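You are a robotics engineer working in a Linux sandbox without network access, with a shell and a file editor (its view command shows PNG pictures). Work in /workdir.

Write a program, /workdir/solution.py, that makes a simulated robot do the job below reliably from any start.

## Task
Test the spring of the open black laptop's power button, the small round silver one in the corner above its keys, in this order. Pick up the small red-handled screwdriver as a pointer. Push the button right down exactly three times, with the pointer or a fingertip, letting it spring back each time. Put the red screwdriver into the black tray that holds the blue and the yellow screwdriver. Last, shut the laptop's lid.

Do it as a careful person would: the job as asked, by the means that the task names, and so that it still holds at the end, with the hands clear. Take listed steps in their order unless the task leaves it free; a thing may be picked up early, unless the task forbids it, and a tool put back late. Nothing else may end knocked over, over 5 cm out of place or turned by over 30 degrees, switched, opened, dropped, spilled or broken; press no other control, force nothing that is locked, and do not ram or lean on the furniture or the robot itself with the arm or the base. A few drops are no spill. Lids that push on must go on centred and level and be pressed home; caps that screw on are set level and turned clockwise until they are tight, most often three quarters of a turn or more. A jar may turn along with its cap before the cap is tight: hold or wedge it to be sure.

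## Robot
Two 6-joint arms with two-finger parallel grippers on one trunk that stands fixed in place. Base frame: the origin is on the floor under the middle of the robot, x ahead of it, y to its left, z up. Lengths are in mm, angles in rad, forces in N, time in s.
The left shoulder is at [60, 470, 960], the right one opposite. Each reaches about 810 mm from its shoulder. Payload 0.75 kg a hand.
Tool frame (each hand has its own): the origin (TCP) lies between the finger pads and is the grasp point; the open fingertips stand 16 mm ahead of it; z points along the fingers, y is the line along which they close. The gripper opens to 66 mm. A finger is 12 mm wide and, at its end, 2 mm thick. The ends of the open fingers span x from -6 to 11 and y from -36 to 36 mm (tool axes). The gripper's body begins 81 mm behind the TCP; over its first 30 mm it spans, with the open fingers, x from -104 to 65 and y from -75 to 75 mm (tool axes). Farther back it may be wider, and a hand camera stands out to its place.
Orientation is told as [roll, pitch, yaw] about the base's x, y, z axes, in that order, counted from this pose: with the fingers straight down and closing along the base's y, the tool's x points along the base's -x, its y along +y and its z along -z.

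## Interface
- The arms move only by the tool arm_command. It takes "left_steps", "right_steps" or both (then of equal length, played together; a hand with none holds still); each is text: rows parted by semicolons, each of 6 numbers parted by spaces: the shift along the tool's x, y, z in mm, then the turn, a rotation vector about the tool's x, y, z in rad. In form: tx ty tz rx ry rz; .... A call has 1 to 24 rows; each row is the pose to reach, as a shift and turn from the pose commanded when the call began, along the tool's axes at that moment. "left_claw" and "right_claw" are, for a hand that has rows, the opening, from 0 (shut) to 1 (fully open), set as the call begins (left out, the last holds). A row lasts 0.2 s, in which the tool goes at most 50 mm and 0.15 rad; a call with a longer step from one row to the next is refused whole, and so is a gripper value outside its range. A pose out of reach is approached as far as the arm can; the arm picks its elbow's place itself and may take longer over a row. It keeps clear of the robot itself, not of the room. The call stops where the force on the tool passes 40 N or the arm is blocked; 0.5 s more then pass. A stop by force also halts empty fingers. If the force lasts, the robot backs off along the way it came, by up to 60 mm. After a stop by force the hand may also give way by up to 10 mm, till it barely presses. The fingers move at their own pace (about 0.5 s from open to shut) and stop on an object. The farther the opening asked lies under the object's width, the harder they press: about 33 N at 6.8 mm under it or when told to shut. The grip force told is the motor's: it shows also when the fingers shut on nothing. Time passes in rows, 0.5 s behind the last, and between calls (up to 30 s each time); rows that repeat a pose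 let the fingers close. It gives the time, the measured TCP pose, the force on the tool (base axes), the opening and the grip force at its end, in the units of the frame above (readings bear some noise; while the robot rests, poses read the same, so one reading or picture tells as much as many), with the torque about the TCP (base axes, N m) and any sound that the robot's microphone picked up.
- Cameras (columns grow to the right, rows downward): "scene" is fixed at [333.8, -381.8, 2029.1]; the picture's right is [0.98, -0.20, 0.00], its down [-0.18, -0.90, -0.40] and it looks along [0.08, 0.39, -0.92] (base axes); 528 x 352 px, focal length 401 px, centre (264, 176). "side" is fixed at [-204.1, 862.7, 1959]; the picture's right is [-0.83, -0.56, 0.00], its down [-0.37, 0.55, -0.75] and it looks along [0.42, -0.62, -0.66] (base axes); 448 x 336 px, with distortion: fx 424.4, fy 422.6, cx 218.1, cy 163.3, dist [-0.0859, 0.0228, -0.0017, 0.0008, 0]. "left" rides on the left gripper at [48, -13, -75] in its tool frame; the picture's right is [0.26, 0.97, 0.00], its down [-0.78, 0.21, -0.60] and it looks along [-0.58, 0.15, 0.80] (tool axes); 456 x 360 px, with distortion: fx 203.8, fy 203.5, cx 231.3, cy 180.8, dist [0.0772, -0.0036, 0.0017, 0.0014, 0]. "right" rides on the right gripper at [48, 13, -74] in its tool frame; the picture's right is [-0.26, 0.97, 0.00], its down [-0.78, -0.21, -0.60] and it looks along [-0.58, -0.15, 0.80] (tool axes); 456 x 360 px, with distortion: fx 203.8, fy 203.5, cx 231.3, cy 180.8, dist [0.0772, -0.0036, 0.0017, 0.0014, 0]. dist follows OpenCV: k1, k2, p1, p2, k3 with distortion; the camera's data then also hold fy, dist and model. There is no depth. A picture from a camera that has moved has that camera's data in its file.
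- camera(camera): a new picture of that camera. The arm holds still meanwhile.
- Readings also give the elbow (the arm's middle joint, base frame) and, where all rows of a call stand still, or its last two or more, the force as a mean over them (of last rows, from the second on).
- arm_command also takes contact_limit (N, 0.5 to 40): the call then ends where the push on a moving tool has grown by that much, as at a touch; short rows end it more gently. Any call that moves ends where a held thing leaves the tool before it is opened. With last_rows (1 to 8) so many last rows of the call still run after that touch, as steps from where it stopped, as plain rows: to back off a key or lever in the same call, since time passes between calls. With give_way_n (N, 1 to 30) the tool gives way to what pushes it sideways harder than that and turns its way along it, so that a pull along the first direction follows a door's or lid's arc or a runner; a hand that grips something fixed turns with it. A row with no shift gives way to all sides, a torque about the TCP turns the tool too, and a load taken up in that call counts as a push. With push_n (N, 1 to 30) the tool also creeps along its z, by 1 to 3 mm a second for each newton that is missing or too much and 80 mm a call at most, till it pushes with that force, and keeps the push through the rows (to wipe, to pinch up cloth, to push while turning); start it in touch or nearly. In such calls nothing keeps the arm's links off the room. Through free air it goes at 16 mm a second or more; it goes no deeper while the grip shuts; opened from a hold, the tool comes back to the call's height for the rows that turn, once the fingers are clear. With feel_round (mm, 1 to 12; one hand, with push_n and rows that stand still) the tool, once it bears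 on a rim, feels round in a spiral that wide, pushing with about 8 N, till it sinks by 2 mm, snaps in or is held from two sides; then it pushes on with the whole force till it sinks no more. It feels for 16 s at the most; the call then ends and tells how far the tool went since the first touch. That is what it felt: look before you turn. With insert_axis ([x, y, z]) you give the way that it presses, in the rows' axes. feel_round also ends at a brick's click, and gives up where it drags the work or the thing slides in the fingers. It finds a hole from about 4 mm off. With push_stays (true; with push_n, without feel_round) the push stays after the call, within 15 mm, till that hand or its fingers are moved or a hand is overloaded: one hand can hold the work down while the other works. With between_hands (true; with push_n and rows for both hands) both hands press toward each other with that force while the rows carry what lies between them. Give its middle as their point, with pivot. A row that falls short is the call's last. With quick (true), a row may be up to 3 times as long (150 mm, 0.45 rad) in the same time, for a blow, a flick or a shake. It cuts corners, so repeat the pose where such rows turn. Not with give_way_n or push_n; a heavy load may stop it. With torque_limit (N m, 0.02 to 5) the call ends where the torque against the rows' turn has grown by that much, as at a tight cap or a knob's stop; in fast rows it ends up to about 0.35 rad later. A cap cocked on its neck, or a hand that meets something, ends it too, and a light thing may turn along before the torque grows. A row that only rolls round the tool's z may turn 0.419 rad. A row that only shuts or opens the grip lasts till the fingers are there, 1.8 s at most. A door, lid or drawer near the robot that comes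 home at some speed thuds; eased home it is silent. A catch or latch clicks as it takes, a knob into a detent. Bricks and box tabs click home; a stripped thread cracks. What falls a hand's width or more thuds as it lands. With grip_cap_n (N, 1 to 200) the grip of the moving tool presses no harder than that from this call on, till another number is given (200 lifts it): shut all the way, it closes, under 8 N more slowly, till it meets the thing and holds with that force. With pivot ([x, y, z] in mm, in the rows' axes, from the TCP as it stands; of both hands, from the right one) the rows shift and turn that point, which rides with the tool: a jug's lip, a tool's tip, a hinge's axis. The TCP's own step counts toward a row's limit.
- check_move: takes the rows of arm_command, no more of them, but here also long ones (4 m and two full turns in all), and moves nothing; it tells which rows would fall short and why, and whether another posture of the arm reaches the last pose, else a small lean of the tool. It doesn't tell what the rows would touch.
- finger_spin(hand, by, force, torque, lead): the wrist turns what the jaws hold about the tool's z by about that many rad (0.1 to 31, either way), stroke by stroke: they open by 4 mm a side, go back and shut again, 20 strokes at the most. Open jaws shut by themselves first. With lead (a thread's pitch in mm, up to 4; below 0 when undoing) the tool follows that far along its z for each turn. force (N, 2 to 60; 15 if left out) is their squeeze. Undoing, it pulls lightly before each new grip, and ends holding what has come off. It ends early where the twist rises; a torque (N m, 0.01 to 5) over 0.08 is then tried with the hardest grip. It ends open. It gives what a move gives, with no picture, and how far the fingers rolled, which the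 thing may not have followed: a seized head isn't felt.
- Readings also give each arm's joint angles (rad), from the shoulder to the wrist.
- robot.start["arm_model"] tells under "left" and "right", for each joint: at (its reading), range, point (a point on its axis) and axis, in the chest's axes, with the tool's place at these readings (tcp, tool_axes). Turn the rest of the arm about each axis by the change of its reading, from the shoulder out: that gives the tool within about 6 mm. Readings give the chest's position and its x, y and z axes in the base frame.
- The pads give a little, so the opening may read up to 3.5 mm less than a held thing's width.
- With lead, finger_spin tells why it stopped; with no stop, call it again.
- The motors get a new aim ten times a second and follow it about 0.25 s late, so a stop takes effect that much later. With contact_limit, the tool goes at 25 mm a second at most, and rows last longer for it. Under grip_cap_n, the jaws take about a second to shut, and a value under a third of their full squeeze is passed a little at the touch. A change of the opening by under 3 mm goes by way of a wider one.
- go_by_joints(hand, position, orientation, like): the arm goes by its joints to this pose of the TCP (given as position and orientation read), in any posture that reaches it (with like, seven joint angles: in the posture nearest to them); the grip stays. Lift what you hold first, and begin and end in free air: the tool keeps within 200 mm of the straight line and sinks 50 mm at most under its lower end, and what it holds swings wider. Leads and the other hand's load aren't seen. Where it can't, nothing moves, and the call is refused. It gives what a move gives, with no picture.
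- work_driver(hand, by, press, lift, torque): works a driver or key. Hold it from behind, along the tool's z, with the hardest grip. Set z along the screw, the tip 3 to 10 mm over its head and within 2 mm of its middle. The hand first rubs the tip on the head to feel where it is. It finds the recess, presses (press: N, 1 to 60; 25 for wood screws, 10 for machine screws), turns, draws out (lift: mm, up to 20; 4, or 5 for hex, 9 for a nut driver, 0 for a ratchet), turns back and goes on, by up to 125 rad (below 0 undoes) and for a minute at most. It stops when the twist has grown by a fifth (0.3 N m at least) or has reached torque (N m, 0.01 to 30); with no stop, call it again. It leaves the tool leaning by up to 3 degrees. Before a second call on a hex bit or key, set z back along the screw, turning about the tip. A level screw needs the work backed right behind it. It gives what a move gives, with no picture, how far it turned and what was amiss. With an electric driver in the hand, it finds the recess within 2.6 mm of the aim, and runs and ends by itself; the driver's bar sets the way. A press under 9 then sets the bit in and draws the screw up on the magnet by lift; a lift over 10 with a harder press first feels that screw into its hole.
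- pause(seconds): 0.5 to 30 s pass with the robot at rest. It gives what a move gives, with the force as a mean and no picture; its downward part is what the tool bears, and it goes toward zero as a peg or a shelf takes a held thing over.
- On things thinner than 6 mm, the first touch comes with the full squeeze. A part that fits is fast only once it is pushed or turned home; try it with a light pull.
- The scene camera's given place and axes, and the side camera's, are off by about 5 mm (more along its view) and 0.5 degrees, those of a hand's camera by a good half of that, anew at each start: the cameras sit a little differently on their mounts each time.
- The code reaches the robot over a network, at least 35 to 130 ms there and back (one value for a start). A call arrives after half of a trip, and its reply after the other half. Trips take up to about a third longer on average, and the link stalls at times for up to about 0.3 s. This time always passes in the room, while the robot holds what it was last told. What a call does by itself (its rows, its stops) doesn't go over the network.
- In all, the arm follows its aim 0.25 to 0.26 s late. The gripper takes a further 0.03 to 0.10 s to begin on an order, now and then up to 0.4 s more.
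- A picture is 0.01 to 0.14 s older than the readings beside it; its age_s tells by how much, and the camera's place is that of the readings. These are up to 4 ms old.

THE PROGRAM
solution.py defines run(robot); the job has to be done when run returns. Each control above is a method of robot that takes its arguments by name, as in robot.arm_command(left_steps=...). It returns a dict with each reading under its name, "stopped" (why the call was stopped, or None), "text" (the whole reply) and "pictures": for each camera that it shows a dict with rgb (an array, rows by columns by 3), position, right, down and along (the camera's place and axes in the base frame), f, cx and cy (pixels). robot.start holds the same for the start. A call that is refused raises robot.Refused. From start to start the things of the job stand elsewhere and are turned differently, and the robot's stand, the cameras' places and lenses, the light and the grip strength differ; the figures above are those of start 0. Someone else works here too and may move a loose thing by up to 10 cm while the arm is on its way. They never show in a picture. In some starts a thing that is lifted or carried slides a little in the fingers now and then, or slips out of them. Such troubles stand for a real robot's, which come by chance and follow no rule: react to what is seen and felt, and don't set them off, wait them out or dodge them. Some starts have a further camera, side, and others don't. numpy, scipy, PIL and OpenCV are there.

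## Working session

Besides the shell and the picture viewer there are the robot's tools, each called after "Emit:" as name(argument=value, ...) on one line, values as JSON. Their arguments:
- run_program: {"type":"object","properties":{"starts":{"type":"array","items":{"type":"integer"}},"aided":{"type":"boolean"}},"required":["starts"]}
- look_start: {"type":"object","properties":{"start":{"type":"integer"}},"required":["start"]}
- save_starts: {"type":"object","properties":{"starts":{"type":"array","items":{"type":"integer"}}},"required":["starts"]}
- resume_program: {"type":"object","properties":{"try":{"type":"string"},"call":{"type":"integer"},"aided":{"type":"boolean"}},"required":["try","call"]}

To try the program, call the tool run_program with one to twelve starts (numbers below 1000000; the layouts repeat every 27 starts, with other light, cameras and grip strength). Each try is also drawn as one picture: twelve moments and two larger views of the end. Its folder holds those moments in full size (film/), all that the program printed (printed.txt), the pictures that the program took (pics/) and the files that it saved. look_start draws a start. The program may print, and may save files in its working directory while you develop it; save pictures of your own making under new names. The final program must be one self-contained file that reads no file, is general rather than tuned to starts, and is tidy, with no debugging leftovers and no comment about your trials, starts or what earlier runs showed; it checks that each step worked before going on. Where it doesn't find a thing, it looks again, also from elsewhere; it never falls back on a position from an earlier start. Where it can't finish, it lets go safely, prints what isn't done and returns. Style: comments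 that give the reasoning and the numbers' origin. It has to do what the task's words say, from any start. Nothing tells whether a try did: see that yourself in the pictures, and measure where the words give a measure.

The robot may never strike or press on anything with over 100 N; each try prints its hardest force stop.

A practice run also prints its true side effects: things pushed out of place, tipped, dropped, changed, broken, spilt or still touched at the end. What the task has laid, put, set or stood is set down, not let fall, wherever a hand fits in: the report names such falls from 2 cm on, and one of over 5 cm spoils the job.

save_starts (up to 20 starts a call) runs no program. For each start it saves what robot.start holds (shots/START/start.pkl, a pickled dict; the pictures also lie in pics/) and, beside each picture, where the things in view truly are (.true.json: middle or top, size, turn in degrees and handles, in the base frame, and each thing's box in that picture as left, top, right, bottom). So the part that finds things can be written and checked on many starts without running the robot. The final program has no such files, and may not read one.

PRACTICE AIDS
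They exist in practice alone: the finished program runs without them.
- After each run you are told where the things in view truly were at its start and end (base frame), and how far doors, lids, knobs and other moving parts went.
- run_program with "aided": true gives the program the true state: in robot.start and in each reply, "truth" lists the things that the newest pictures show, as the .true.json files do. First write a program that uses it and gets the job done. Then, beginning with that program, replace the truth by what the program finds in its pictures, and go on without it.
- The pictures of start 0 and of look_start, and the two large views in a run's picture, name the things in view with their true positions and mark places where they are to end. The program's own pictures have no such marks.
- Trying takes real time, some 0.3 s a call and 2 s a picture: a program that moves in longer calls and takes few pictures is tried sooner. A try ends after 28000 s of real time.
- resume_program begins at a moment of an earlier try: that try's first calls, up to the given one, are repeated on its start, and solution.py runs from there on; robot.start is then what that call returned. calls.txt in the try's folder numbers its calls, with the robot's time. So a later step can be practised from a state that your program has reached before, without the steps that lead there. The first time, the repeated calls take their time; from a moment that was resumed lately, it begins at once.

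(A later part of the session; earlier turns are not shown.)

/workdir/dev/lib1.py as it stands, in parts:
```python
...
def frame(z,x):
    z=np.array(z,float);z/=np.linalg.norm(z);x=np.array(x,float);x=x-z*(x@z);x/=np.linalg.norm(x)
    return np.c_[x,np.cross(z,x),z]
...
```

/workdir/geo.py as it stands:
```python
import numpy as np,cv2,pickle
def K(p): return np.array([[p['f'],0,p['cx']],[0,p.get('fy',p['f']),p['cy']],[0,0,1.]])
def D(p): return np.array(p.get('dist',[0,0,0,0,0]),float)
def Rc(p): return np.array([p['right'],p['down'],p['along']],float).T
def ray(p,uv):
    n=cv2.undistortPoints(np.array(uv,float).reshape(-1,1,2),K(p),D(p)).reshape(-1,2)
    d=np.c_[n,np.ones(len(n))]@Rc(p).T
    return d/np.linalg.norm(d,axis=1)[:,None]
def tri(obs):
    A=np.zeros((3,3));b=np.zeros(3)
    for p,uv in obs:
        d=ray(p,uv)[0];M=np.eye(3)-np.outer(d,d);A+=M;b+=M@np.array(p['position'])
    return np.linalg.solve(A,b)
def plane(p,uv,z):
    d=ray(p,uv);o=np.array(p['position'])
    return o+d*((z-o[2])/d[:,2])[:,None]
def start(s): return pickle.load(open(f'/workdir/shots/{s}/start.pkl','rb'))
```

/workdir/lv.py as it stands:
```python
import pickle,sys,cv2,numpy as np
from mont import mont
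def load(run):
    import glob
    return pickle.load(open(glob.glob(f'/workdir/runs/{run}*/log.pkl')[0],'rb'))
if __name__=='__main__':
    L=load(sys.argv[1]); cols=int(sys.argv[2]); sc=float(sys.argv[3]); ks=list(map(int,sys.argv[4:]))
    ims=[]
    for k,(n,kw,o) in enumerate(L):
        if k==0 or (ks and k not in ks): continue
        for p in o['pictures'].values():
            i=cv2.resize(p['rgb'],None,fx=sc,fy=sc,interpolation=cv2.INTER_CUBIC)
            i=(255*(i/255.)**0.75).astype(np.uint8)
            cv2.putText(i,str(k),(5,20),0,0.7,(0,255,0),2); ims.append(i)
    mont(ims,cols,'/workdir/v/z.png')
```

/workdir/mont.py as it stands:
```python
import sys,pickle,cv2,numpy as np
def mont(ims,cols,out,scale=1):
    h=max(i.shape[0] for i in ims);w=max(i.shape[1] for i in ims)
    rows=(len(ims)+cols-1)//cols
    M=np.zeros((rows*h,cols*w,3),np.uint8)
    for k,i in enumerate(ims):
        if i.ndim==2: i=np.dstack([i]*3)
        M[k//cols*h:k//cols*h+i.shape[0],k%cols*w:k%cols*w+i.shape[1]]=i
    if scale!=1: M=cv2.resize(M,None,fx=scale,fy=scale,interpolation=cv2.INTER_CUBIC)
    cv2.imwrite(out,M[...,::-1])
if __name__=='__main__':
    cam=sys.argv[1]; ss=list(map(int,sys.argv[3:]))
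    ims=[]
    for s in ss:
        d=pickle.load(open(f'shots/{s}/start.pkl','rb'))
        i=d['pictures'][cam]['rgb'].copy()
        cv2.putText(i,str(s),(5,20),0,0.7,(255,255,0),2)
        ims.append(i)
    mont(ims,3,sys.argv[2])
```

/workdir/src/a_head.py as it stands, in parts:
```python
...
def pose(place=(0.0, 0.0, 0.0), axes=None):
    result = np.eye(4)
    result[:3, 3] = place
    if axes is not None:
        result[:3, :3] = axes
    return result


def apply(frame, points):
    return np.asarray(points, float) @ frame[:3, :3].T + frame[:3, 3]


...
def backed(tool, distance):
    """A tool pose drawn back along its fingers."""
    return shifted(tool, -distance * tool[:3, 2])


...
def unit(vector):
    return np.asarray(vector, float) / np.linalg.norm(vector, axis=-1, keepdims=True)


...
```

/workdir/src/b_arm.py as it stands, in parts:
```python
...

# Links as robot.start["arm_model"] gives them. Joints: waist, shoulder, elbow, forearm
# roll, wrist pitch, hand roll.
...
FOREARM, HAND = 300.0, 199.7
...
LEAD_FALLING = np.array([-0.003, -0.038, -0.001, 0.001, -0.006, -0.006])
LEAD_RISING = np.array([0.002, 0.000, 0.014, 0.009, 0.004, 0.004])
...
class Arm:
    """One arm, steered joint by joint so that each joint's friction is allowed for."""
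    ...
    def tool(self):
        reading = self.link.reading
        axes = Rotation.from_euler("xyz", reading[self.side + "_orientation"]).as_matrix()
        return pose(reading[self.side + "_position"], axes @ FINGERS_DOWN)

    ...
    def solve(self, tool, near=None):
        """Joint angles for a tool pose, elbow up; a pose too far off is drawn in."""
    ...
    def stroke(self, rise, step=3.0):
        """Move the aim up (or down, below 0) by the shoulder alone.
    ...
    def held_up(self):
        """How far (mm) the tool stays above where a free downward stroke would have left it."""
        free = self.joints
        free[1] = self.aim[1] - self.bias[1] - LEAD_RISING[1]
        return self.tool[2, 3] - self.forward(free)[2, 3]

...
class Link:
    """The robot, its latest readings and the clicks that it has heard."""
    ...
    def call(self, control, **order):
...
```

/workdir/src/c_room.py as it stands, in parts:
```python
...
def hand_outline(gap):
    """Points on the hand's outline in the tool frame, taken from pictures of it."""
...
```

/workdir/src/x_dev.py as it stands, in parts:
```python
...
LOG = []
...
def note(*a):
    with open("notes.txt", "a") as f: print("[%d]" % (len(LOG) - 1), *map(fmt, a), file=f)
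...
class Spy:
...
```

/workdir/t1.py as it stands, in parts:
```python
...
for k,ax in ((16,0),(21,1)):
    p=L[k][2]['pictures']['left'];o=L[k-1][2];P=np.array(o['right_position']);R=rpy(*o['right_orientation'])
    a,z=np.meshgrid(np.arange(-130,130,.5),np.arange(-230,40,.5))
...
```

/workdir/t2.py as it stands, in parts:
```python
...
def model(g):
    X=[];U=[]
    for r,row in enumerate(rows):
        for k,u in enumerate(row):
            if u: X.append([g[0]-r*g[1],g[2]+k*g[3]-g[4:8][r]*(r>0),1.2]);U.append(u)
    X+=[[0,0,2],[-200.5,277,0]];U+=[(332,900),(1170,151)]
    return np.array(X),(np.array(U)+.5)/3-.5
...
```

View /workdir/v/z.png

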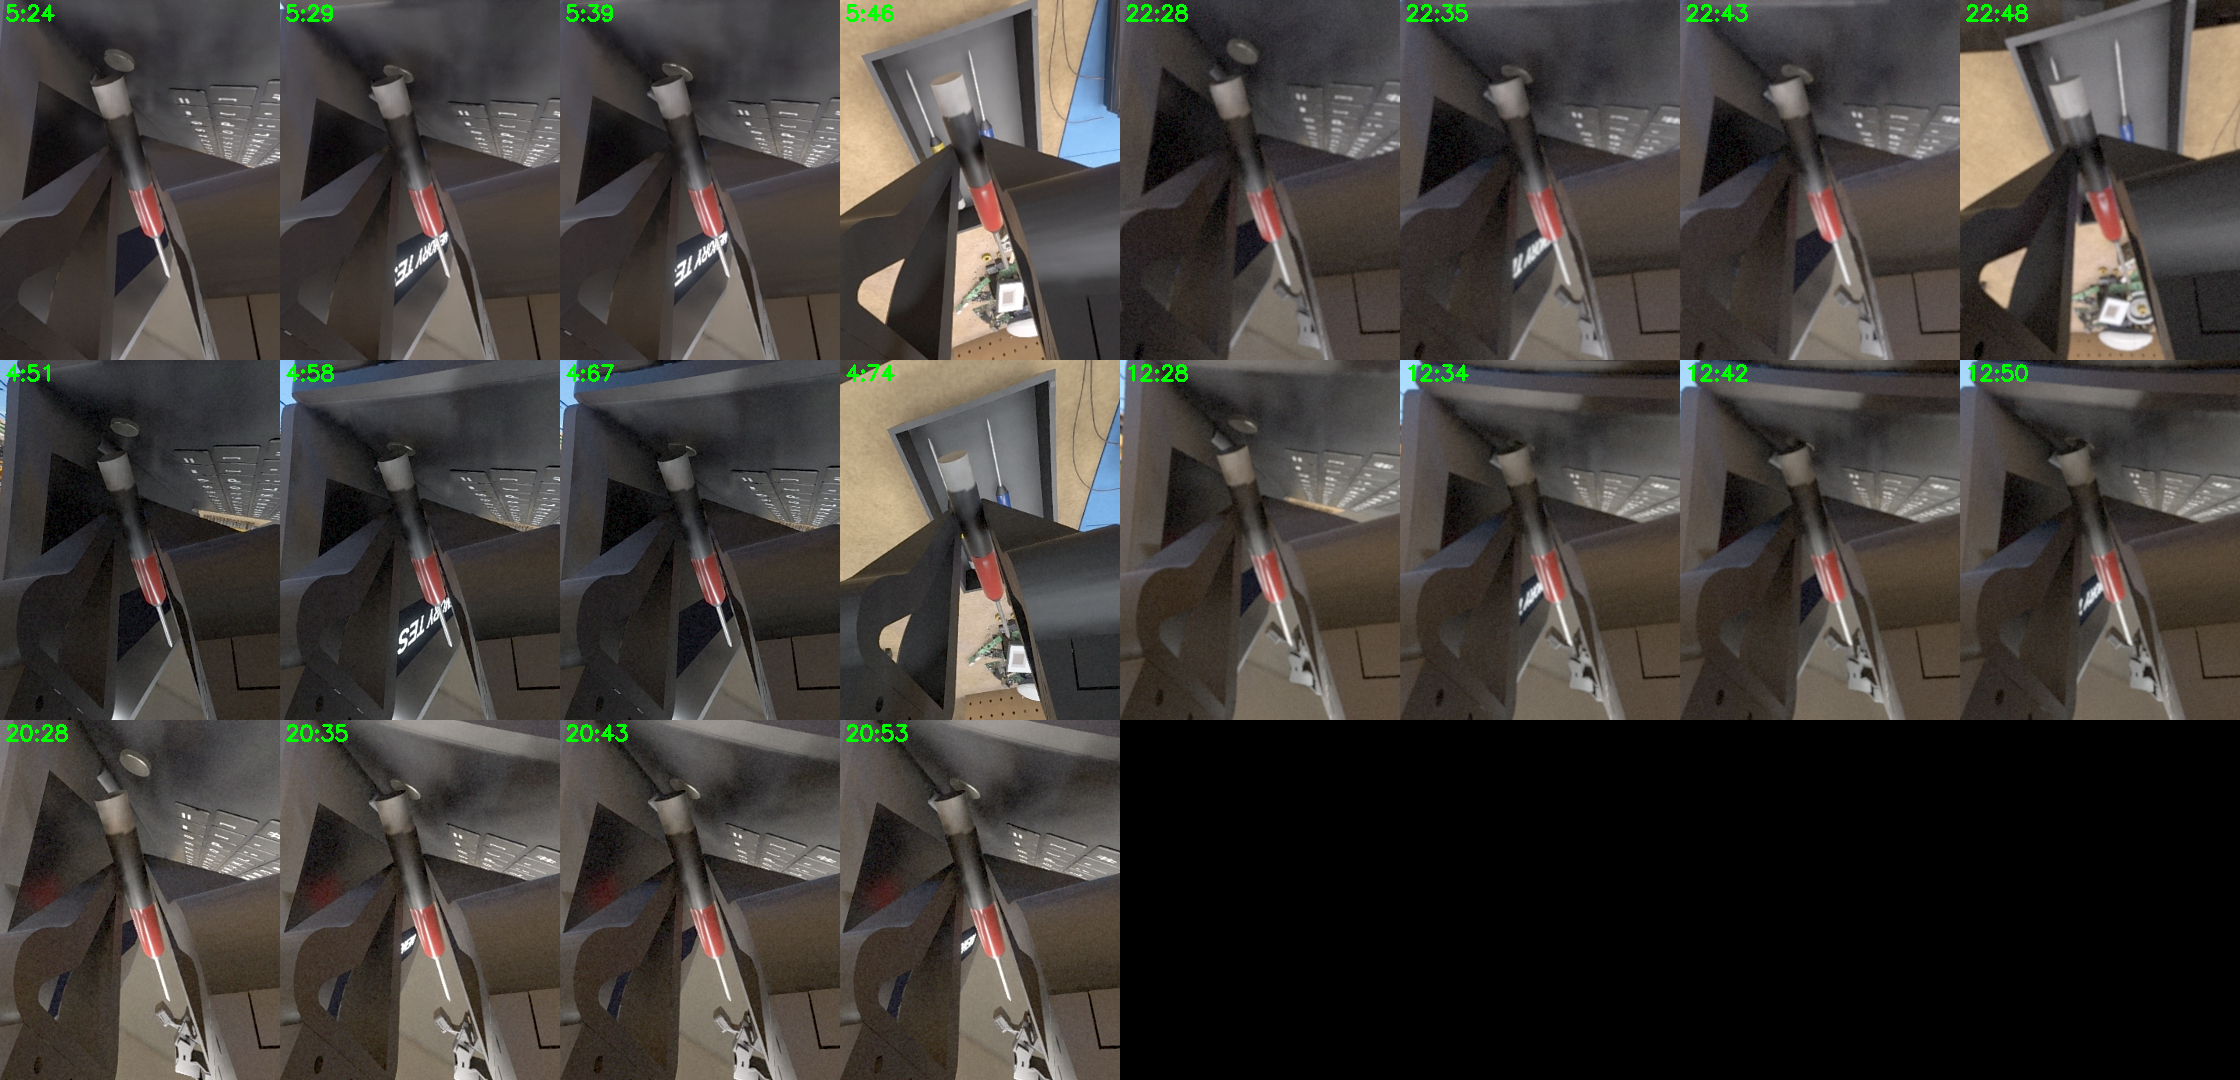

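```bash
cd /workdir && python3 - <<'E'
from geo import start
open('dev/model.py','w').write('ARM_MODEL='+repr(start(0)['arm_model'])+'\n')
E
cat > dev/press1.py <<'E'

def run(robot):
    robot.start.setdefault("arm_model", ARM_MODEL)
    link=Link(Spy(robot)); arm=Arm(link,"right")
    arm.stroke(-2)
    arm.aim=arm.joints
    def btn(): return [t.get('now') for t in link.reading.get('truth',[]) if 'power' in t['name']]
    link.call("camera",camera="right")
    contact=None; extra=0; out=[]
    for k in range(30):
        c0=link.clicks
        if contact is not None:
            arm.stroke(contact-4-(arm.tool[2,3]-arm.held_up()),step=6.0)
        for _ in range(5):
            if link.clicks>c0: break
            arm.stroke(-4,step=4.1)
        c1=link.clicks; h=arm.held_up(); b=btn(); contact=arm.tool[2,3]
        if k%10==9: link.call("camera",camera="right")
        slack = h + arm.lever * (LEAD_RISING[1] - LEAD_FALLING[1])
        arm.stroke(slack+12,step=60)
        note(k,c1-c0,link.clicks-c1,h,b,contact,arm.tool[:3,3])
        out.append("%d%d"%(c1-c0,link.clicks-c1))
    print(" ".join(out))
    pickle.dump(LOG, open("log.pkl", "wb"))
E
cat src/a_head.py src/b_arm.py src/c_room.py src/x_dev.py dev/model.py dev/press1.py > solution.py
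```

```text
(no output)
```

Emit:
resume_program(try="012_start5", call=23, aided=true)

```text
start 5: the program ran to its end; ended at 124 s after 66 calls; force stops 0; side effects: driver red is still touched; picture: runs/013_start5/film.png
truly, at the start (base frame, mm): precision screwdriver middle [511.0, -337.0, 887.0], turned 87.0 degrees; screwdriver tray top [482.0, -241.0, 884.0], turned -90.0 degrees; laptop lid middle [483.0, 50.0, 1017.0], turned to 85.3 degrees (shut 0.0, open 120.0); scrubbing brush middle [447.0, 550.0, 922.0], turned 0.0 degrees; vice jaw middle [360.0, 740.0, 950.0], slid to 0.0 (shut 0.0, open 80.0); vice screw bar middle [285.0, 740.0, 926.0], turned to 0.0 degrees (shut 0.0, open -200.0); edge connector strip middle [448.0, 241.0, 881.0], turned -114.0 degrees; precision screwdriver middle [480.0, -279.0, 891.0], turned -93.0 degrees; screwdriver tray middle [482.0, -241.0, 900.0], turned -93.0 degrees; memory board middle [539.0, 291.0, 881.0], turned 2.0 degrees; spray bottle trigger middle [595.0, 748.0, 1105.0], turned to -0.0 degrees (shut 0.0, open 20.0); precision screwdriver middle [483.0, -227.0, 891.0], turned -93.0 degrees; coax socket middle [588.0, 270.0, 885.0], turned -76.0 degrees
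truly, at the end (base frame, mm): precision screwdriver middle [466.0, -22.0, 970.0], turned 150.0 degrees; laptop power button middle [479.0, -73.0, 906.0], slid to -0.0 (shut 0.0, open 1.0); screwdriver tray top [482.0, -241.0, 884.0], turned -90.0 degrees; laptop lid middle [483.0, 49.0, 1017.0], turned to 85.1 degrees (shut 0.0, open 120.0); antenna lead middle [413.0, -142.0, 868.0]; antenna lead middle [392.0, -137.0, 870.0]; repair mat middle [522.0, 41.0, 881.0], turned -106.0 degrees; laptop middle [384.0, 43.0, 894.0], turned -86.0 degrees; plastic offcut middle [577.0, -199.0, 922.0], turned -145.0 degrees; precision screwdriver middle [483.0, -227.0, 891.0], turned -93.0 degrees; switch board middle [615.0, -158.0, 884.0], turned -146.0 degrees; screwdriver tray middle [482.0, -241.0, 900.0], turned -93.0 degrees; plastic offcut middle [660.0, -80.0, 884.0], turned -89.0 degrees; spindle motor middle [634.0, -174.0, 891.0], turned -90.0 degrees; notched board middle [664.0, -1.0, 881.0], turned -90.0 degrees; flex offcut middle [671.0, -32.0, 881.0], turned -110.0 degrees
truly, parts that move: laptop lid turns from 0 (shut) to 120 (open) degrees: 85.3 at the start, 85.1 to 85.3 on the way, 85.1 at the end; vice jaw slides from 0 (shut) to 80 (open) mm: 0 at the start, 0 to 0 on the way, 0 at the end; vice screw bar turns from 0 (shut) to -200 (open) degrees: 0 at the start, 0 to 0 on the way, 0 at the end; spray bottle trigger turns from 0 (shut) to 20 (open) degrees: -0 at the start, -0 to -0 on the way, -0 at the end; laptop power button slides from 0 (shut) to 1 (open) mm: -0 at the start, -0 to 1.1 on the way, -0 at the end
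10 10 10 10 10 10 10 10 10 10 10 10 10 10 10 10 10 10 10 10 10 10 10 10 10 10 10 10 10 10
```

Emit:
resume_program(try="012_start4", call=50, aided=true)

```text
start 4: the program ran to its end; ended at 185 s after 69 calls; force stops 0; side effects: driver red is still touched; picture: runs/014_start4/film.png
truly, at the start (base frame, mm): precision screwdriver middle [705.0, -350.0, 887.0], turned 44.0 degrees; screwdriver tray top [532.0, -191.0, 884.0], turned -90.0 degrees; laptop lid middle [533.0, 100.0, 1017.0], turned to 85.3 degrees (shut 0.0, open 120.0); scrubbing brush middle [497.0, 600.0, 922.0], turned 0.0 degrees; vice screw bar middle [335.0, 790.0, 926.0], turned to 0.0 degrees (shut 0.0, open -200.0); vice jaw middle [410.0, 790.0, 950.0], slid to 0.0 (shut 0.0, open 80.0); memory board middle [589.0, 341.0, 881.0], turned 2.0 degrees; precision screwdriver middle [530.0, -229.0, 891.0], turned -93.0 degrees
truly, at the end (base frame, mm): precision screwdriver middle [518.0, 21.0, 976.0], turned 162.0 degrees; laptop power button middle [529.0, -23.0, 906.0], slid to -0.0 (shut 0.0, open 1.0); screwdriver tray top [532.0, -191.0, 884.0], turned -90.0 degrees; laptop lid middle [533.0, 99.0, 1017.0], turned to 85.1 degrees (shut 0.0, open 120.0); antenna lead middle [463.0, -92.0, 868.0]; repair mat middle [572.0, 91.0, 881.0], turned -106.0 degrees; laptop middle [434.0, 93.0, 894.0], turned -86.0 degrees; plastic offcut middle [627.0, -149.0, 922.0], turned -145.0 degrees; precision screwdriver middle [533.0, -177.0, 891.0], turned -93.0 degrees; switch board middle [665.0, -108.0, 884.0], turned -146.0 degrees; screwdriver tray middle [532.0, -191.0, 900.0], turned -93.0 degrees; plastic offcut middle [710.0, -30.0, 884.0], turned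 -89.0 degrees; spindle motor middle [684.0, -124.0, 891.0], turned -90.0 degrees; shielded socket middle [727.0, -28.0, 895.0], turned -134.0 degrees; notched board middle [714.0, 49.0, 881.0], turned -90.0 degrees; flex offcut middle [721.0, 18.0, 881.0], turned -110.0 degrees
truly, parts that move: laptop lid turns from 0 (shut) to 120 (open) degrees: 85.3 at the start, 85.1 to 85.3 on the way, 85.1 at the end; vice screw bar turns from 0 (shut) to -200 (open) degrees: 0 at the start, 0 to 0 on the way, 0 at the end; vice jaw slides from 0 (shut) to 80 (open) mm: 0 at the start, 0 to 0 on the way, 0 at the end; disk eraser switch turns from -22 (shut) to 22 (open) degrees: -22 at the start, -22 to -22 on the way, -22 at the end; erase button slides from 0 (shut) to 3 (open) mm: -0 at the start, -0 to -0 on the way, -0 at the end; disk eraser drawer slides from 0 (shut) to 125 (open) mm: 0 at the start, 0 to 0 on the way, 0 at the end; laptop power button slides from 0 (shut) to 1 (open) mm: -0 at the start, -0 to 1.1 on the way, -0 at the end
10 10 10 10 10 10 10 10 10 10 10 10 10 10 10 10 10 10 10 10 10 10 10 10 10 10 10 10 10 10
```

```bash
cd /workdir && ls runs | tail -3; for r in $(ls -d runs/* | tail -2); do grep -v '!!' $r/notes.txt | cut -d' ' -f2- | head -30; done
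```

```text
012_start5
013_start5
014_start4
0 1 0 1.99 [1.1] 944.30 [468.8 -66.8 952.8]
1 1 0 2.68 [1.1] 944.30 [468.8 -66.  952.8]
2 1 0 3.19 [1.1] 944.50 [468.1 -64.7 952.5]
3 1 0 4.69 [1.1] 944.80 [468.3 -65.7 954.6]
4 1 0 2.74 [1.1] 945.00 [469.3 -65.8 956. ]
5 1 0 2.83 [1.1] 944.90 [469.  -65.8 950.7]
6 1 0 2.84 [1.1] 944.80 [469.2 -64.9 954.1]
7 1 0 3.70 [1.1] 944.70 [468.8 -65.1 953. ]
8 1 0 2.71 [1.1] 944.70 [469.  -65.2 951. ]
9 1 0 3.91 [1.1] 944.90 [468.2 -64.2 955.7]
10 1 0 3.77 [1.1] 944.80 [469.  -64.4 953.7]
11 1 0 3.55 [1.1] 944.80 [469.4 -64.4 954.4]
12 1 0 2.74 [1.1] 944.70 [470.3 -64.7 950. ]
13 1 0 3.38 [1.1] 944.60 [470.3 -64.5 951.9]
14 1 0 3.26 [1.1] 944.30 [469.1 -65.  954. ]
15 1 0 4.10 [1.1] 944.40 [469.3 -65.2 951.4]
16 1 0 3.04 [1.1] 944.40 [469.6 -65.6 949.8]
17 1 0 2.92 [1.1] 944.50 [469.6 -65.4 952.6]
18 1 0 2.89 [1.1] 944.50 [468.7 -65.7 951.2]
19 1 0 2.26 [1.1] 944.50 [468.6 -65.3 951.2]
20 1 0 1.62 [1.1] 944.20 [469.2 -64.9 952.6]
21 1 0 3.18 [1.1] 944.10 [469.8 -64.9 950.7]
22 1 0 4.20 [1.1] 944.40 [469.6 -65.1 949.2]
23 1 0 2.11 [1.1] 944.40 [469.8 -64.8 951.6]
24 1 0 4.00 [1.1] 944.00 [470.3 -64.7 952.9]
25 1 0 4.61 [1.1] 944.10 [469.3 -65.3 953.1]
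26 1 0 2.46 [1.1] 943.90 [469.9 -65.3 953.3]
27 1 0 3.71 [1.1] 944.00 [468.7 -64.3 953.6]
28 1 0 2.69 [1.1] 944.20 [468.9 -64.2 954.2]
29 1 0 3.88 [1.1] 944.00 [469.5 -64.9 952.1]
0 1 0 2.71 [1.1] 937.50 [519.4 -14.1 945.6]
1 1 0 4.71 [1.1] 937.50 [519.1 -15.1 946.6]
2 1 0 3.79 [0.7] 938.00 [519.3 -15.  946. ]
3 1 0 5.51 [1.1] 937.40 [519.5 -14.2 946.1]
4 1 0 4.28 [1.1] 937.40 [519.5 -14.4 945.9]
5 1 0 3.11 [1.1] 937.40 [519.5 -13.9 948.2]
6 1 0 3.56 [1.1] 937.40 [519.6 -14.3 946. ]
7 1 0 3.19 [1.1] 937.40 [520.1 -13.5 943.2]
8 1 0 3.55 [1.1] 937.50 [520.1 -13.2 945.2]
9 1 0 3.25 [1.1] 937.50 [520.3 -14.  944. ]
10 1 0 5.70 [1.1] 937.60 [520.7 -14.7 947.5]
11 1 0 5.74 [1.1] 937.40 [520.  -14.4 948.7]
12 1 0 3.53 [1.1] 937.20 [520.  -14.5 943.7]
13 1 0 3.24 [1.1] 937.40 [520.1 -13.7 944.3]
14 1 0 3.77 [1.1] 937.10 [520.1 -14.5 947. ]
15 1 0 5.22 [1.1] 937.50 [519.8 -14.7 945.5]
16 1 0 2.98 [1.0] 937.70 [519.7 -14.8 944.8]
17 1 0 2.00 [1.1] 937.40 [519.6 -14.2 943.4]
18 1 0 3.26 [1.1] 937.30 [520.6 -14.6 943.4]
19 1 0 3.08 [1.1] 937.20 [520.2 -14.5 943.4]
20 1 0 3.54 [1.1] 937.30 [519.8 -14.3 949.6]
21 1 0 4.09 [1.1] 937.80 [519.9 -14.9 948.2]
22 1 0 3.35 [1.1] 937.90 [519.9 -14.  945.9]
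23 1 0 2.34 [1.1] 937.90 [520.7 -14.9 942.7]
24 1 0 2.87 [1.0] 937.80 [520.9 -15.1 944.8]
25 1 0 2.97 [1.1] 938.00 [520.3 -14.2 946.4]
26 1 0 3.10 [0.7] 938.20 [520.3 -14.3 945.7]
27 1 0 4.28 [1.1] 937.70 [520.1 -14.3 948.5]
28 1 0 3.35 [0.9] 938.10 [519.9 -15.3 943.9]
29 1 0 5.16 [1.1] 937.80 [520.3 -14.7 945.9]
```

```bash
cd /workdir && python3 - <<'E'
from lv import *
L=load('012_start26')
for k in (14,15,16):
    o=L[k][2];print(k,L[k][0],o.get('right_position'),o.get('right_finger_gap'),o.get('right_gripper_force'),o.get('stopped'),o.get('clock'))
print([t for t in L[16][2]['truth'] if t['name']=='precision screwdriver'])
ims=[]
for s in (26,4,5,12,19,20,22):
    L=load('012_start%d'%s)
    print(s,[o['right_gripper_force'] for n,kw,o in L if kw.get('right_claw')==0])
    for k,(n,kw,o) in enumerate(L):
        if k and 'right' in o['pictures'] and (any(t in('driver',) for t,_ in o.get('kept',[])) and s in(4,5,20) or (not o.get('kept') and k<40 and s in(26,4,5,20) and L[k+1][1].get('right_claw')==0) or any(t=='tray' for t,_ in o.get('kept',[]))):
            p=o['pictures']['right']['rgb'].copy();cv2.putText(p,f'{s}:{k}',(5,25),0,.9,(0,255,0),2);ims.append(p)
mont(ims,8,'v/z.png',0.6)
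E
```

```text
14 camera None None None None None
15 arm_command [389.3, -450.0, 895.9] 11.9 33.0 None 19.3
16 arm_command [392.2, -449.5, 912.0] 0.0 24.1 None 21.0
[{'name': 'precision screwdriver', 'centre': [387.0, -409.0, 887.0], 'size': [13.0, 154.0, 13.0], 'yaw': -163.0, 'tilt': 45, 'foot_top_z': [877.0, 896.0]}, {'name': 'precision screwdriver', 'centre': [442.0, -243.0, 891.0], 'size': [13.0, 154.0, 13.0], 'yaw': -90.0, 'tilt': 0, 'foot_top_z': [884.0, 897.0]}, {'name': 'precision screwdriver', 'centre': [442.0, -191.0, 891.0], 'size': [13.0, 154.0, 13.0], 'yaw': -90.0, 'tilt': 0, 'foot_top_z': [884.0, 897.0]}]
26 [33.0]
4 [22.4, 21.6]
5 [26.1]
12 [27.8]
19 [21.4]
20 [33.5]
22 [26.7]
```

View /workdir/v/z.png

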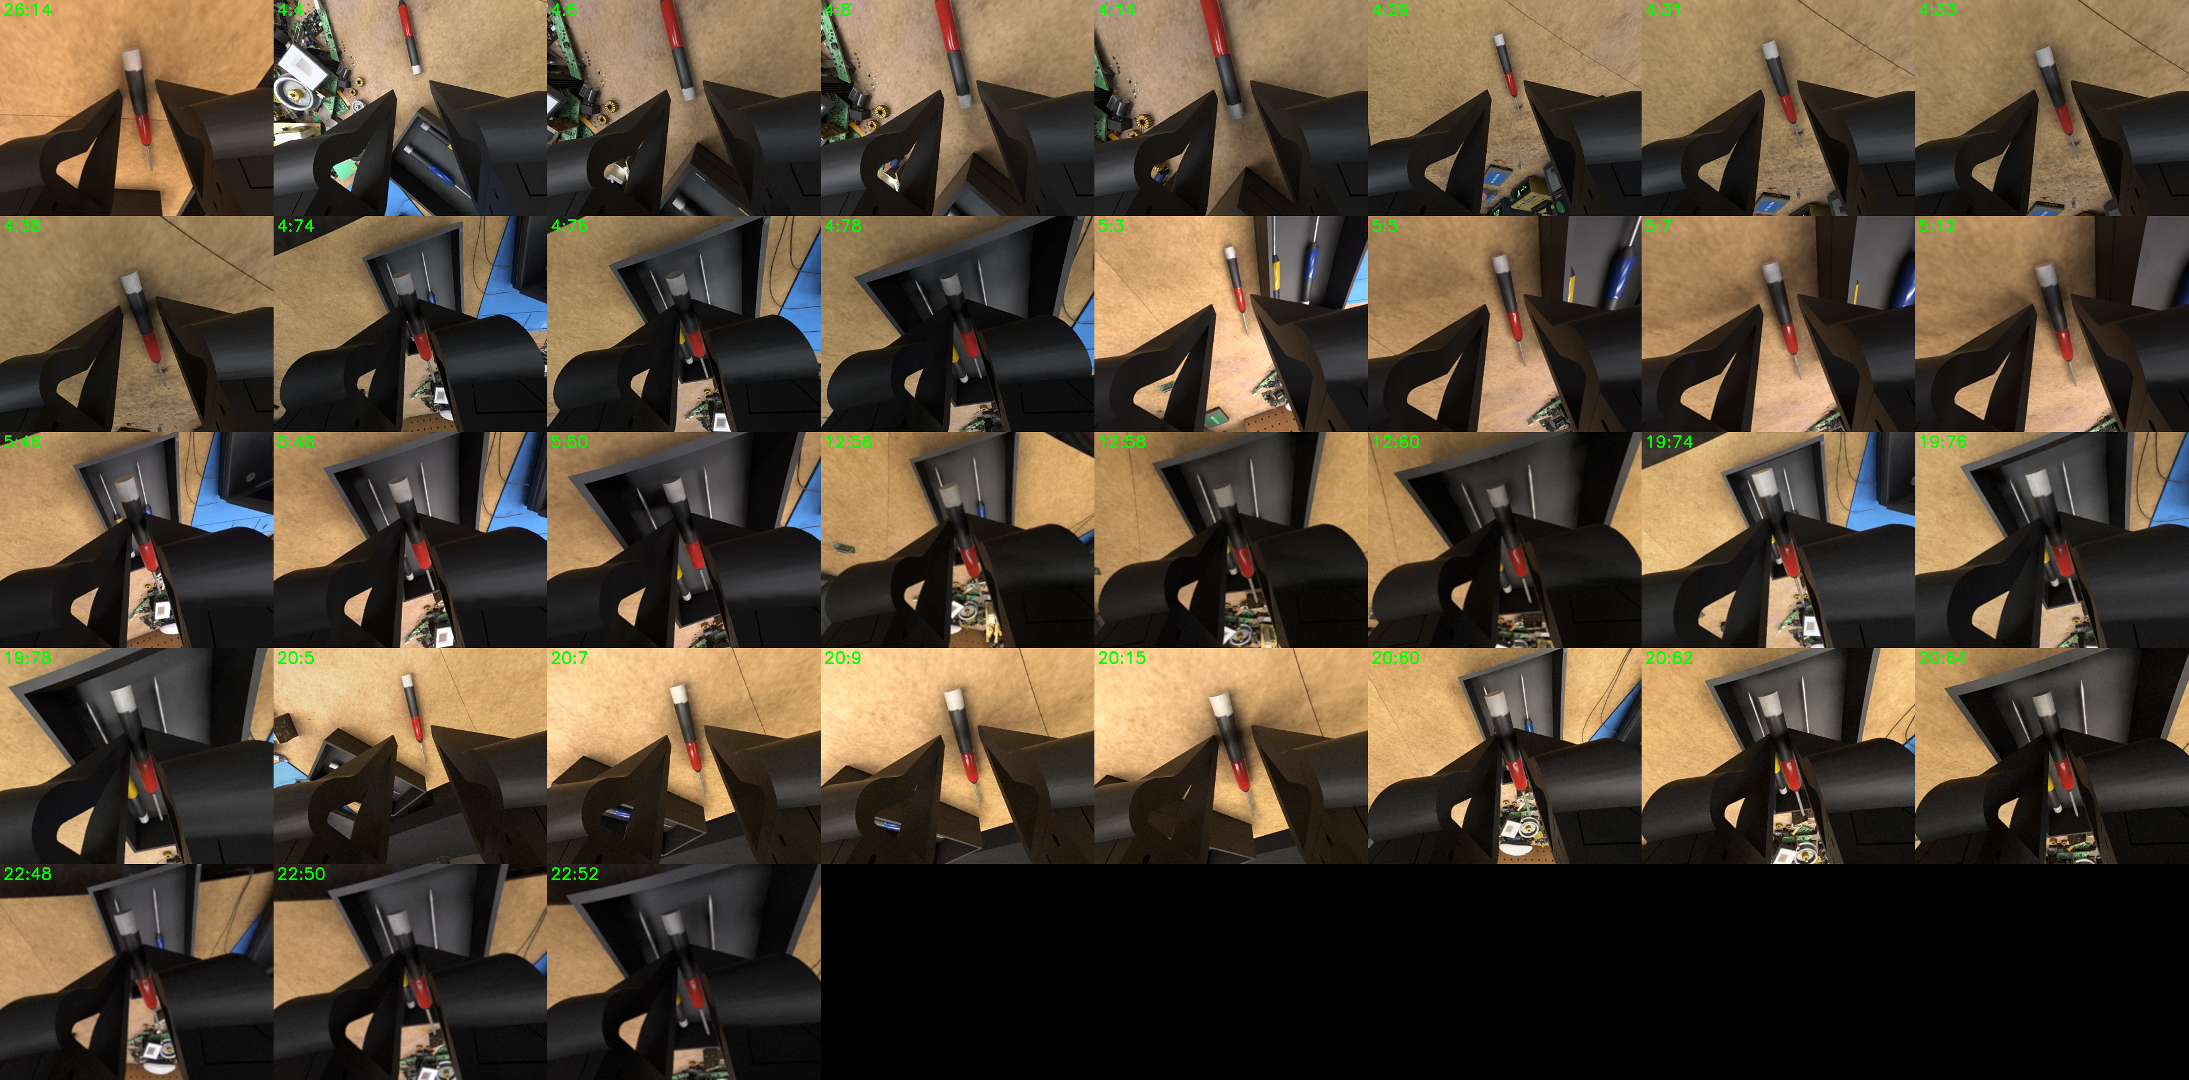

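```bash
cd /workdir && cat > src/d_view.py <<'E'


# ----------------------------------------------------------------------------
# Pictures
# ----------------------------------------------------------------------------
class View:
    """A picture, its camera and the colour measures that the models are matched against."""

    def __init__(self, picture):
        self.frame = pose(picture["position"], np.transpose([picture[k] for k in ("right", "down", "along")]))
        self.place = self.frame[:3, 3]
        self.focal = np.array([picture["f"], picture.get("fy", picture["f"])])
        self.centre = np.array([picture["cx"], picture["cy"]])
        self.dist = np.array(picture.get("dist", np.zeros(5)), float)
        # In logarithms the light's strength drops out of differences; 12 grey levels are
        # added to keep the grain of dark parts down.
        r, g, b = np.moveaxis(np.log(np.asarray(picture["rgb"], np.float32) + 12), 2, 0)
        # "red" is weighted so that the wooden bench reads about 0 under any colour cast.
        self.measures = {"light": (r + g + b) / 3, "red": r - g - 0.7 * np.maximum(g - b, 0),
                         "blue": b - r, "yellow": g - b}
        self.hidden = np.zeros(r.shape, np.uint8)
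        self.blurred = {}

    def pixels(self, points):
        """Pixel columns and rows of points (..., 3); those outside the lens' field go to -99."""
        local = ((points - self.place) @ self.frame[:3, :3]).astype(np.float32)
        depth = np.maximum(local[..., 2], 1e-3)
        x, y = local[..., 0] / depth, local[..., 1] / depth
        square = np.minimum(x * x + y * y, 9)
        k1, k2, p1, p2, k3 = self.dist.tolist()
        gain = 1 + square * (k1 + square * (k2 + square * k3)) + 2 * (p1 * y + p2 * x)
        (fx, fy), (cx, cy) = self.focal.tolist(), self.centre.tolist()
        outside = square >= 9
        return (np.where(outside, -99, fx * (x * gain + p2 * square) + cx),
                np.where(outside, -99, fy * (y * gain + p1 * square) + cy))

    def pixel_size(self, point):
        """The width (mm) that one pixel covers at a point."""
        return np.linalg.norm(point - self.place) / self.focal[0]

    def sample(self, measure, blur, points):
        """A measure at points (poses, probes, 3); NaN where the picture doesn't show them."""
        if (measure, blur) not in self.blurred:
            image = cv2.GaussianBlur(self.measures[measure], (0, 0), blur)
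            self.blurred[measure, blur] = np.where(self.hidden, np.nan, image).astype(np.float32)
        return cv2.remap(self.blurred[measure, blur], *self.pixels(points), cv2.INTER_LINEAR,
                         borderMode=cv2.BORDER_CONSTANT, borderValue=np.nan)

    def hide(self, points, margin=3):
        """Leave out what lies within the outline of these points."""
        u, v = self.pixels(points)
        corners = np.column_stack([u, v])[u != -99].round().astype(np.int32)
        if len(corners) > 2:
            hull = cv2.convexHull(corners)
            cv2.fillConvexPoly(self.hidden, hull, 1)
            cv2.polylines(self.hidden, [hull], True, 1, 2 * margin)

    def hide_fingers(self, tool, gap):
        for side in (-1, 1):
            for part in FINGER_PARTS:
                self.hide(apply(tool, (np.array(part) + (0, gap / 2, 0)) * (1, side, 1)))

    def hide_arm(self, arm):
        tool = arm.tool
        joints = [arm.shoulder, np.array(arm.link.reading[arm.side + "_elbow"]),
                  backed(tool, HAND)[:3, 3], backed(tool, 60)[:3, 3]]
        cube = 40 * np.array(list(itertools.product((-1, 1), repeat=3)))
        for a, b in zip(joints, joints[1:]):
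            self.hide(np.vstack([a + cube, b + cube]), 1)
        self.hide(apply(tool, hand_outline(arm.gap)), 1)
E
cat > vl.py <<'E'
import glob,pickle,sys
def src(*names): return ''.join(open(f'/workdir/src/{f}.py').read() for f in names)
exec(src('a_head','b_arm','c_room','d_view'))
def note(*a): pass
from mont import mont
np.set_printoptions(precision=2,suppress=True,linewidth=200)
def load(run): return pickle.load(open(glob.glob(f'/workdir/runs/{run}/log.pkl')[0],'rb'))
def items(pattern,tags):
    for f in sorted(glob.glob(f'/workdir/runs/{pattern}/log.pkl')):
        L=pickle.load(open(f,'rb'));name=f.split('/')[-2].replace('_start',':')
        for k,(n,kw,o) in enumerate(L):
            for t,d in o.get('kept',[]):
                if t in tags: yield f'{name}:{k}',t,d,list(o['pictures'].values())[0],o
def bright(p,g=.65): return np.ascontiguousarray((255*(p['rgb']/255.)**g).astype(np.uint8))
def label(i,t): cv2.putText(i,t,(4,16),0,.5,(0,0,0),3);cv2.putText(i,t,(4,16),0,.5,(0,255,0),1);return i
E
cat > t7.py <<'E'
from vl import *
import vl
vl.FINGER_PARTS=[[(6,0,16),(-6,0,16),(6,2,16),(27,0,-44),(27,22,-44),(-27,0,-44),(-27,27,-44),(-27,0,-66)],
 [(27,12,-44),(27,27,-44),(26,30,-52),(22,45,-56),(10,55,-60),(-27,27,-44),(-27,3,-70),(0,3,-70),(20,3,-62),(-27,60,-70)]]
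ims=[]
for name,t,d,p,o in items('012_start[45]',('driver','tray','lid')):
    if name[4:] not in('4:29','4:76','5:5','5:48') and t!='lid': continue
    v=View(p);v.hide_fingers(d['tool'],d['gap']);i=bright(p,.5)
    cv2.drawContours(i,cv2.findContours(v.hidden,cv2.RETR_LIST,1)[0],-1,(0,255,0),1);ims.append(label(i,name))
from geo import start
for s in (0,19):
  st=start(s)
  class Rb: start=st
  link=Link(Rb)
  for c in('right','scene','side'):
    p=st['pictures'][c];v=View(p);i=bright(p,.5)
    if c=='right': a=Arm(link,c);v.hide_fingers(a.tool,a.gap)
    else:
        for h in('left','right'): v.hide_arm(Arm(link,h))
    cv2.drawContours(i,cv2.findContours(v.hidden,cv2.RETR_LIST,1)[0],-1,(0,255,0),1);ims.append(i)
mont(ims,4,'v/z.png')
E
python3 t7.py
```

```text
(no output)
```

View /workdir/v/z.png

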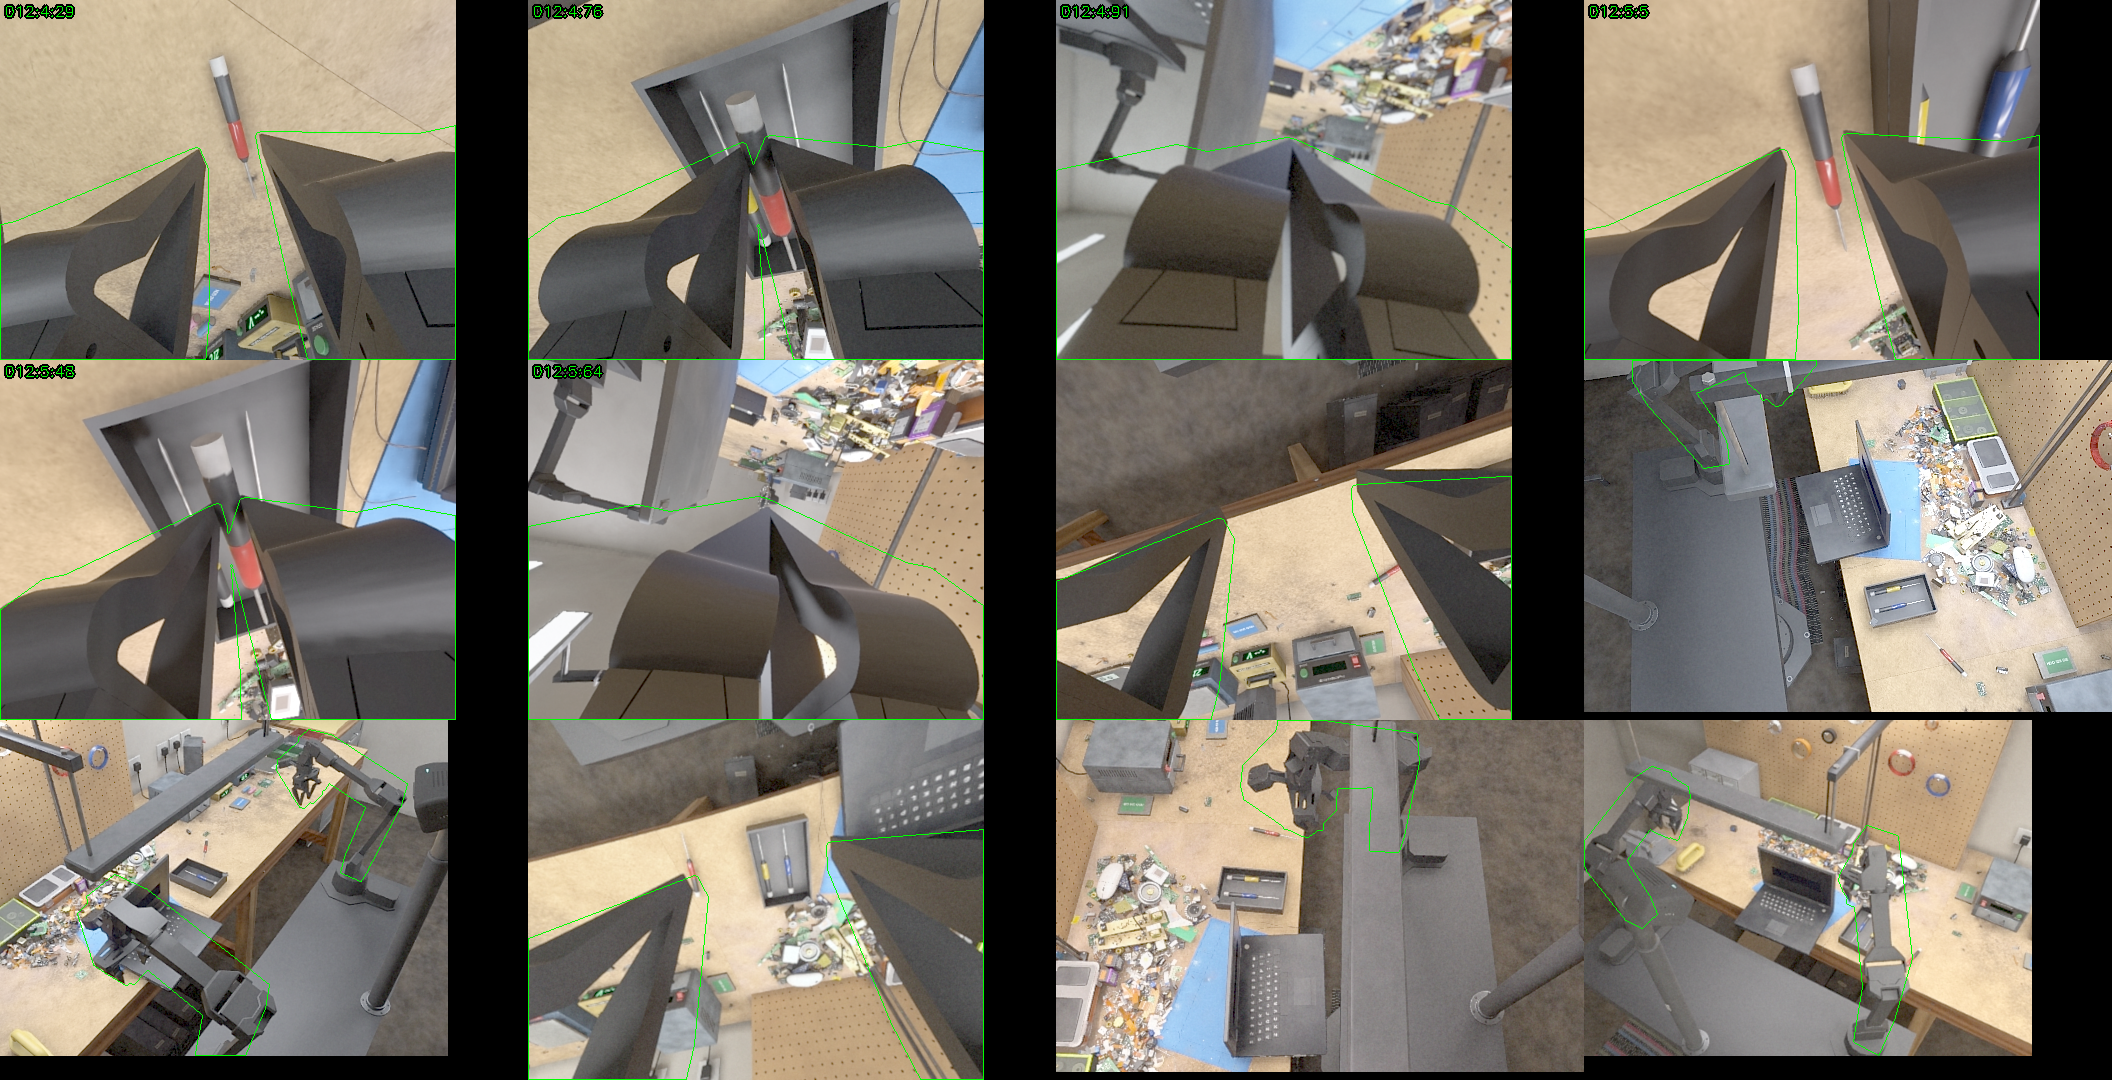

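```bash
cd /workdir && cat > t8.py <<'E'
from vl import *
from geo import K,D
R=np.array([[-0.26,0.97,0],[-0.78,-0.21,-0.6],[-0.58,-0.15,0.8]]).T;C=np.array([48,13,-74.])
Km=np.array([[203.8,0,231.3],[0,203.5,180.8],[0,0,1]]);Dm=np.array([0.0772,-0.0036,0.0017,0.0014,0])
def tri(obs,side):
    A=np.zeros((3,3));b=np.zeros(3)
    for g,uv in obs:
        n=cv2.undistortPoints(np.array(uv,float).reshape(1,1,2),Km,Dm).ravel();d=unit(R@np.r_[n,1]);M=np.eye(3)-np.outer(d,d)
        A+=M;b+=M@(C-[0,side*g/2,0])
    return np.linalg.solve(A,b)*[1,side,1]
print(tri([(30,(199,149)),(12,(218,144)),(66,(165,159))],-1))
print(tri([(30,(180,347)),(12,(214,343)),(66,(120,345))],-1))
print(tri([(30,(260,134)),(12,(240,139)),(66,(300,122))],1))
E
python3 t8.py; sed -i 's/^vl.FINGER_PARTS=.*/vl.FINGER_PARTS=[[(5,1,15),(-5,1,15),(5,2,15),(21,6,-44),(21,22,-44),(-27,7,-44),(-27,27,-44),(-27,8,-66)],/; s/^ \[(27,12,-44).*/ [(22,8,-44),(23,30,-44),(25,25,-52),(16,42,-56),(10,45,-60),(-27,27,-44),(-27,8,-70),(20,6,-70),(-27,60,-70)]]/' t7.py && python3 t7.py && python3 -c "
import cv2;i=cv2.imread('/workdir/v/z.png');cv2.imwrite('/workdir/v/z.png',i[:720])"
```

```text
[ 7.76 -2.3  11.63]
[-13.48   1.82 -54.96]
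[ 7.63  0.93 13.05]
```

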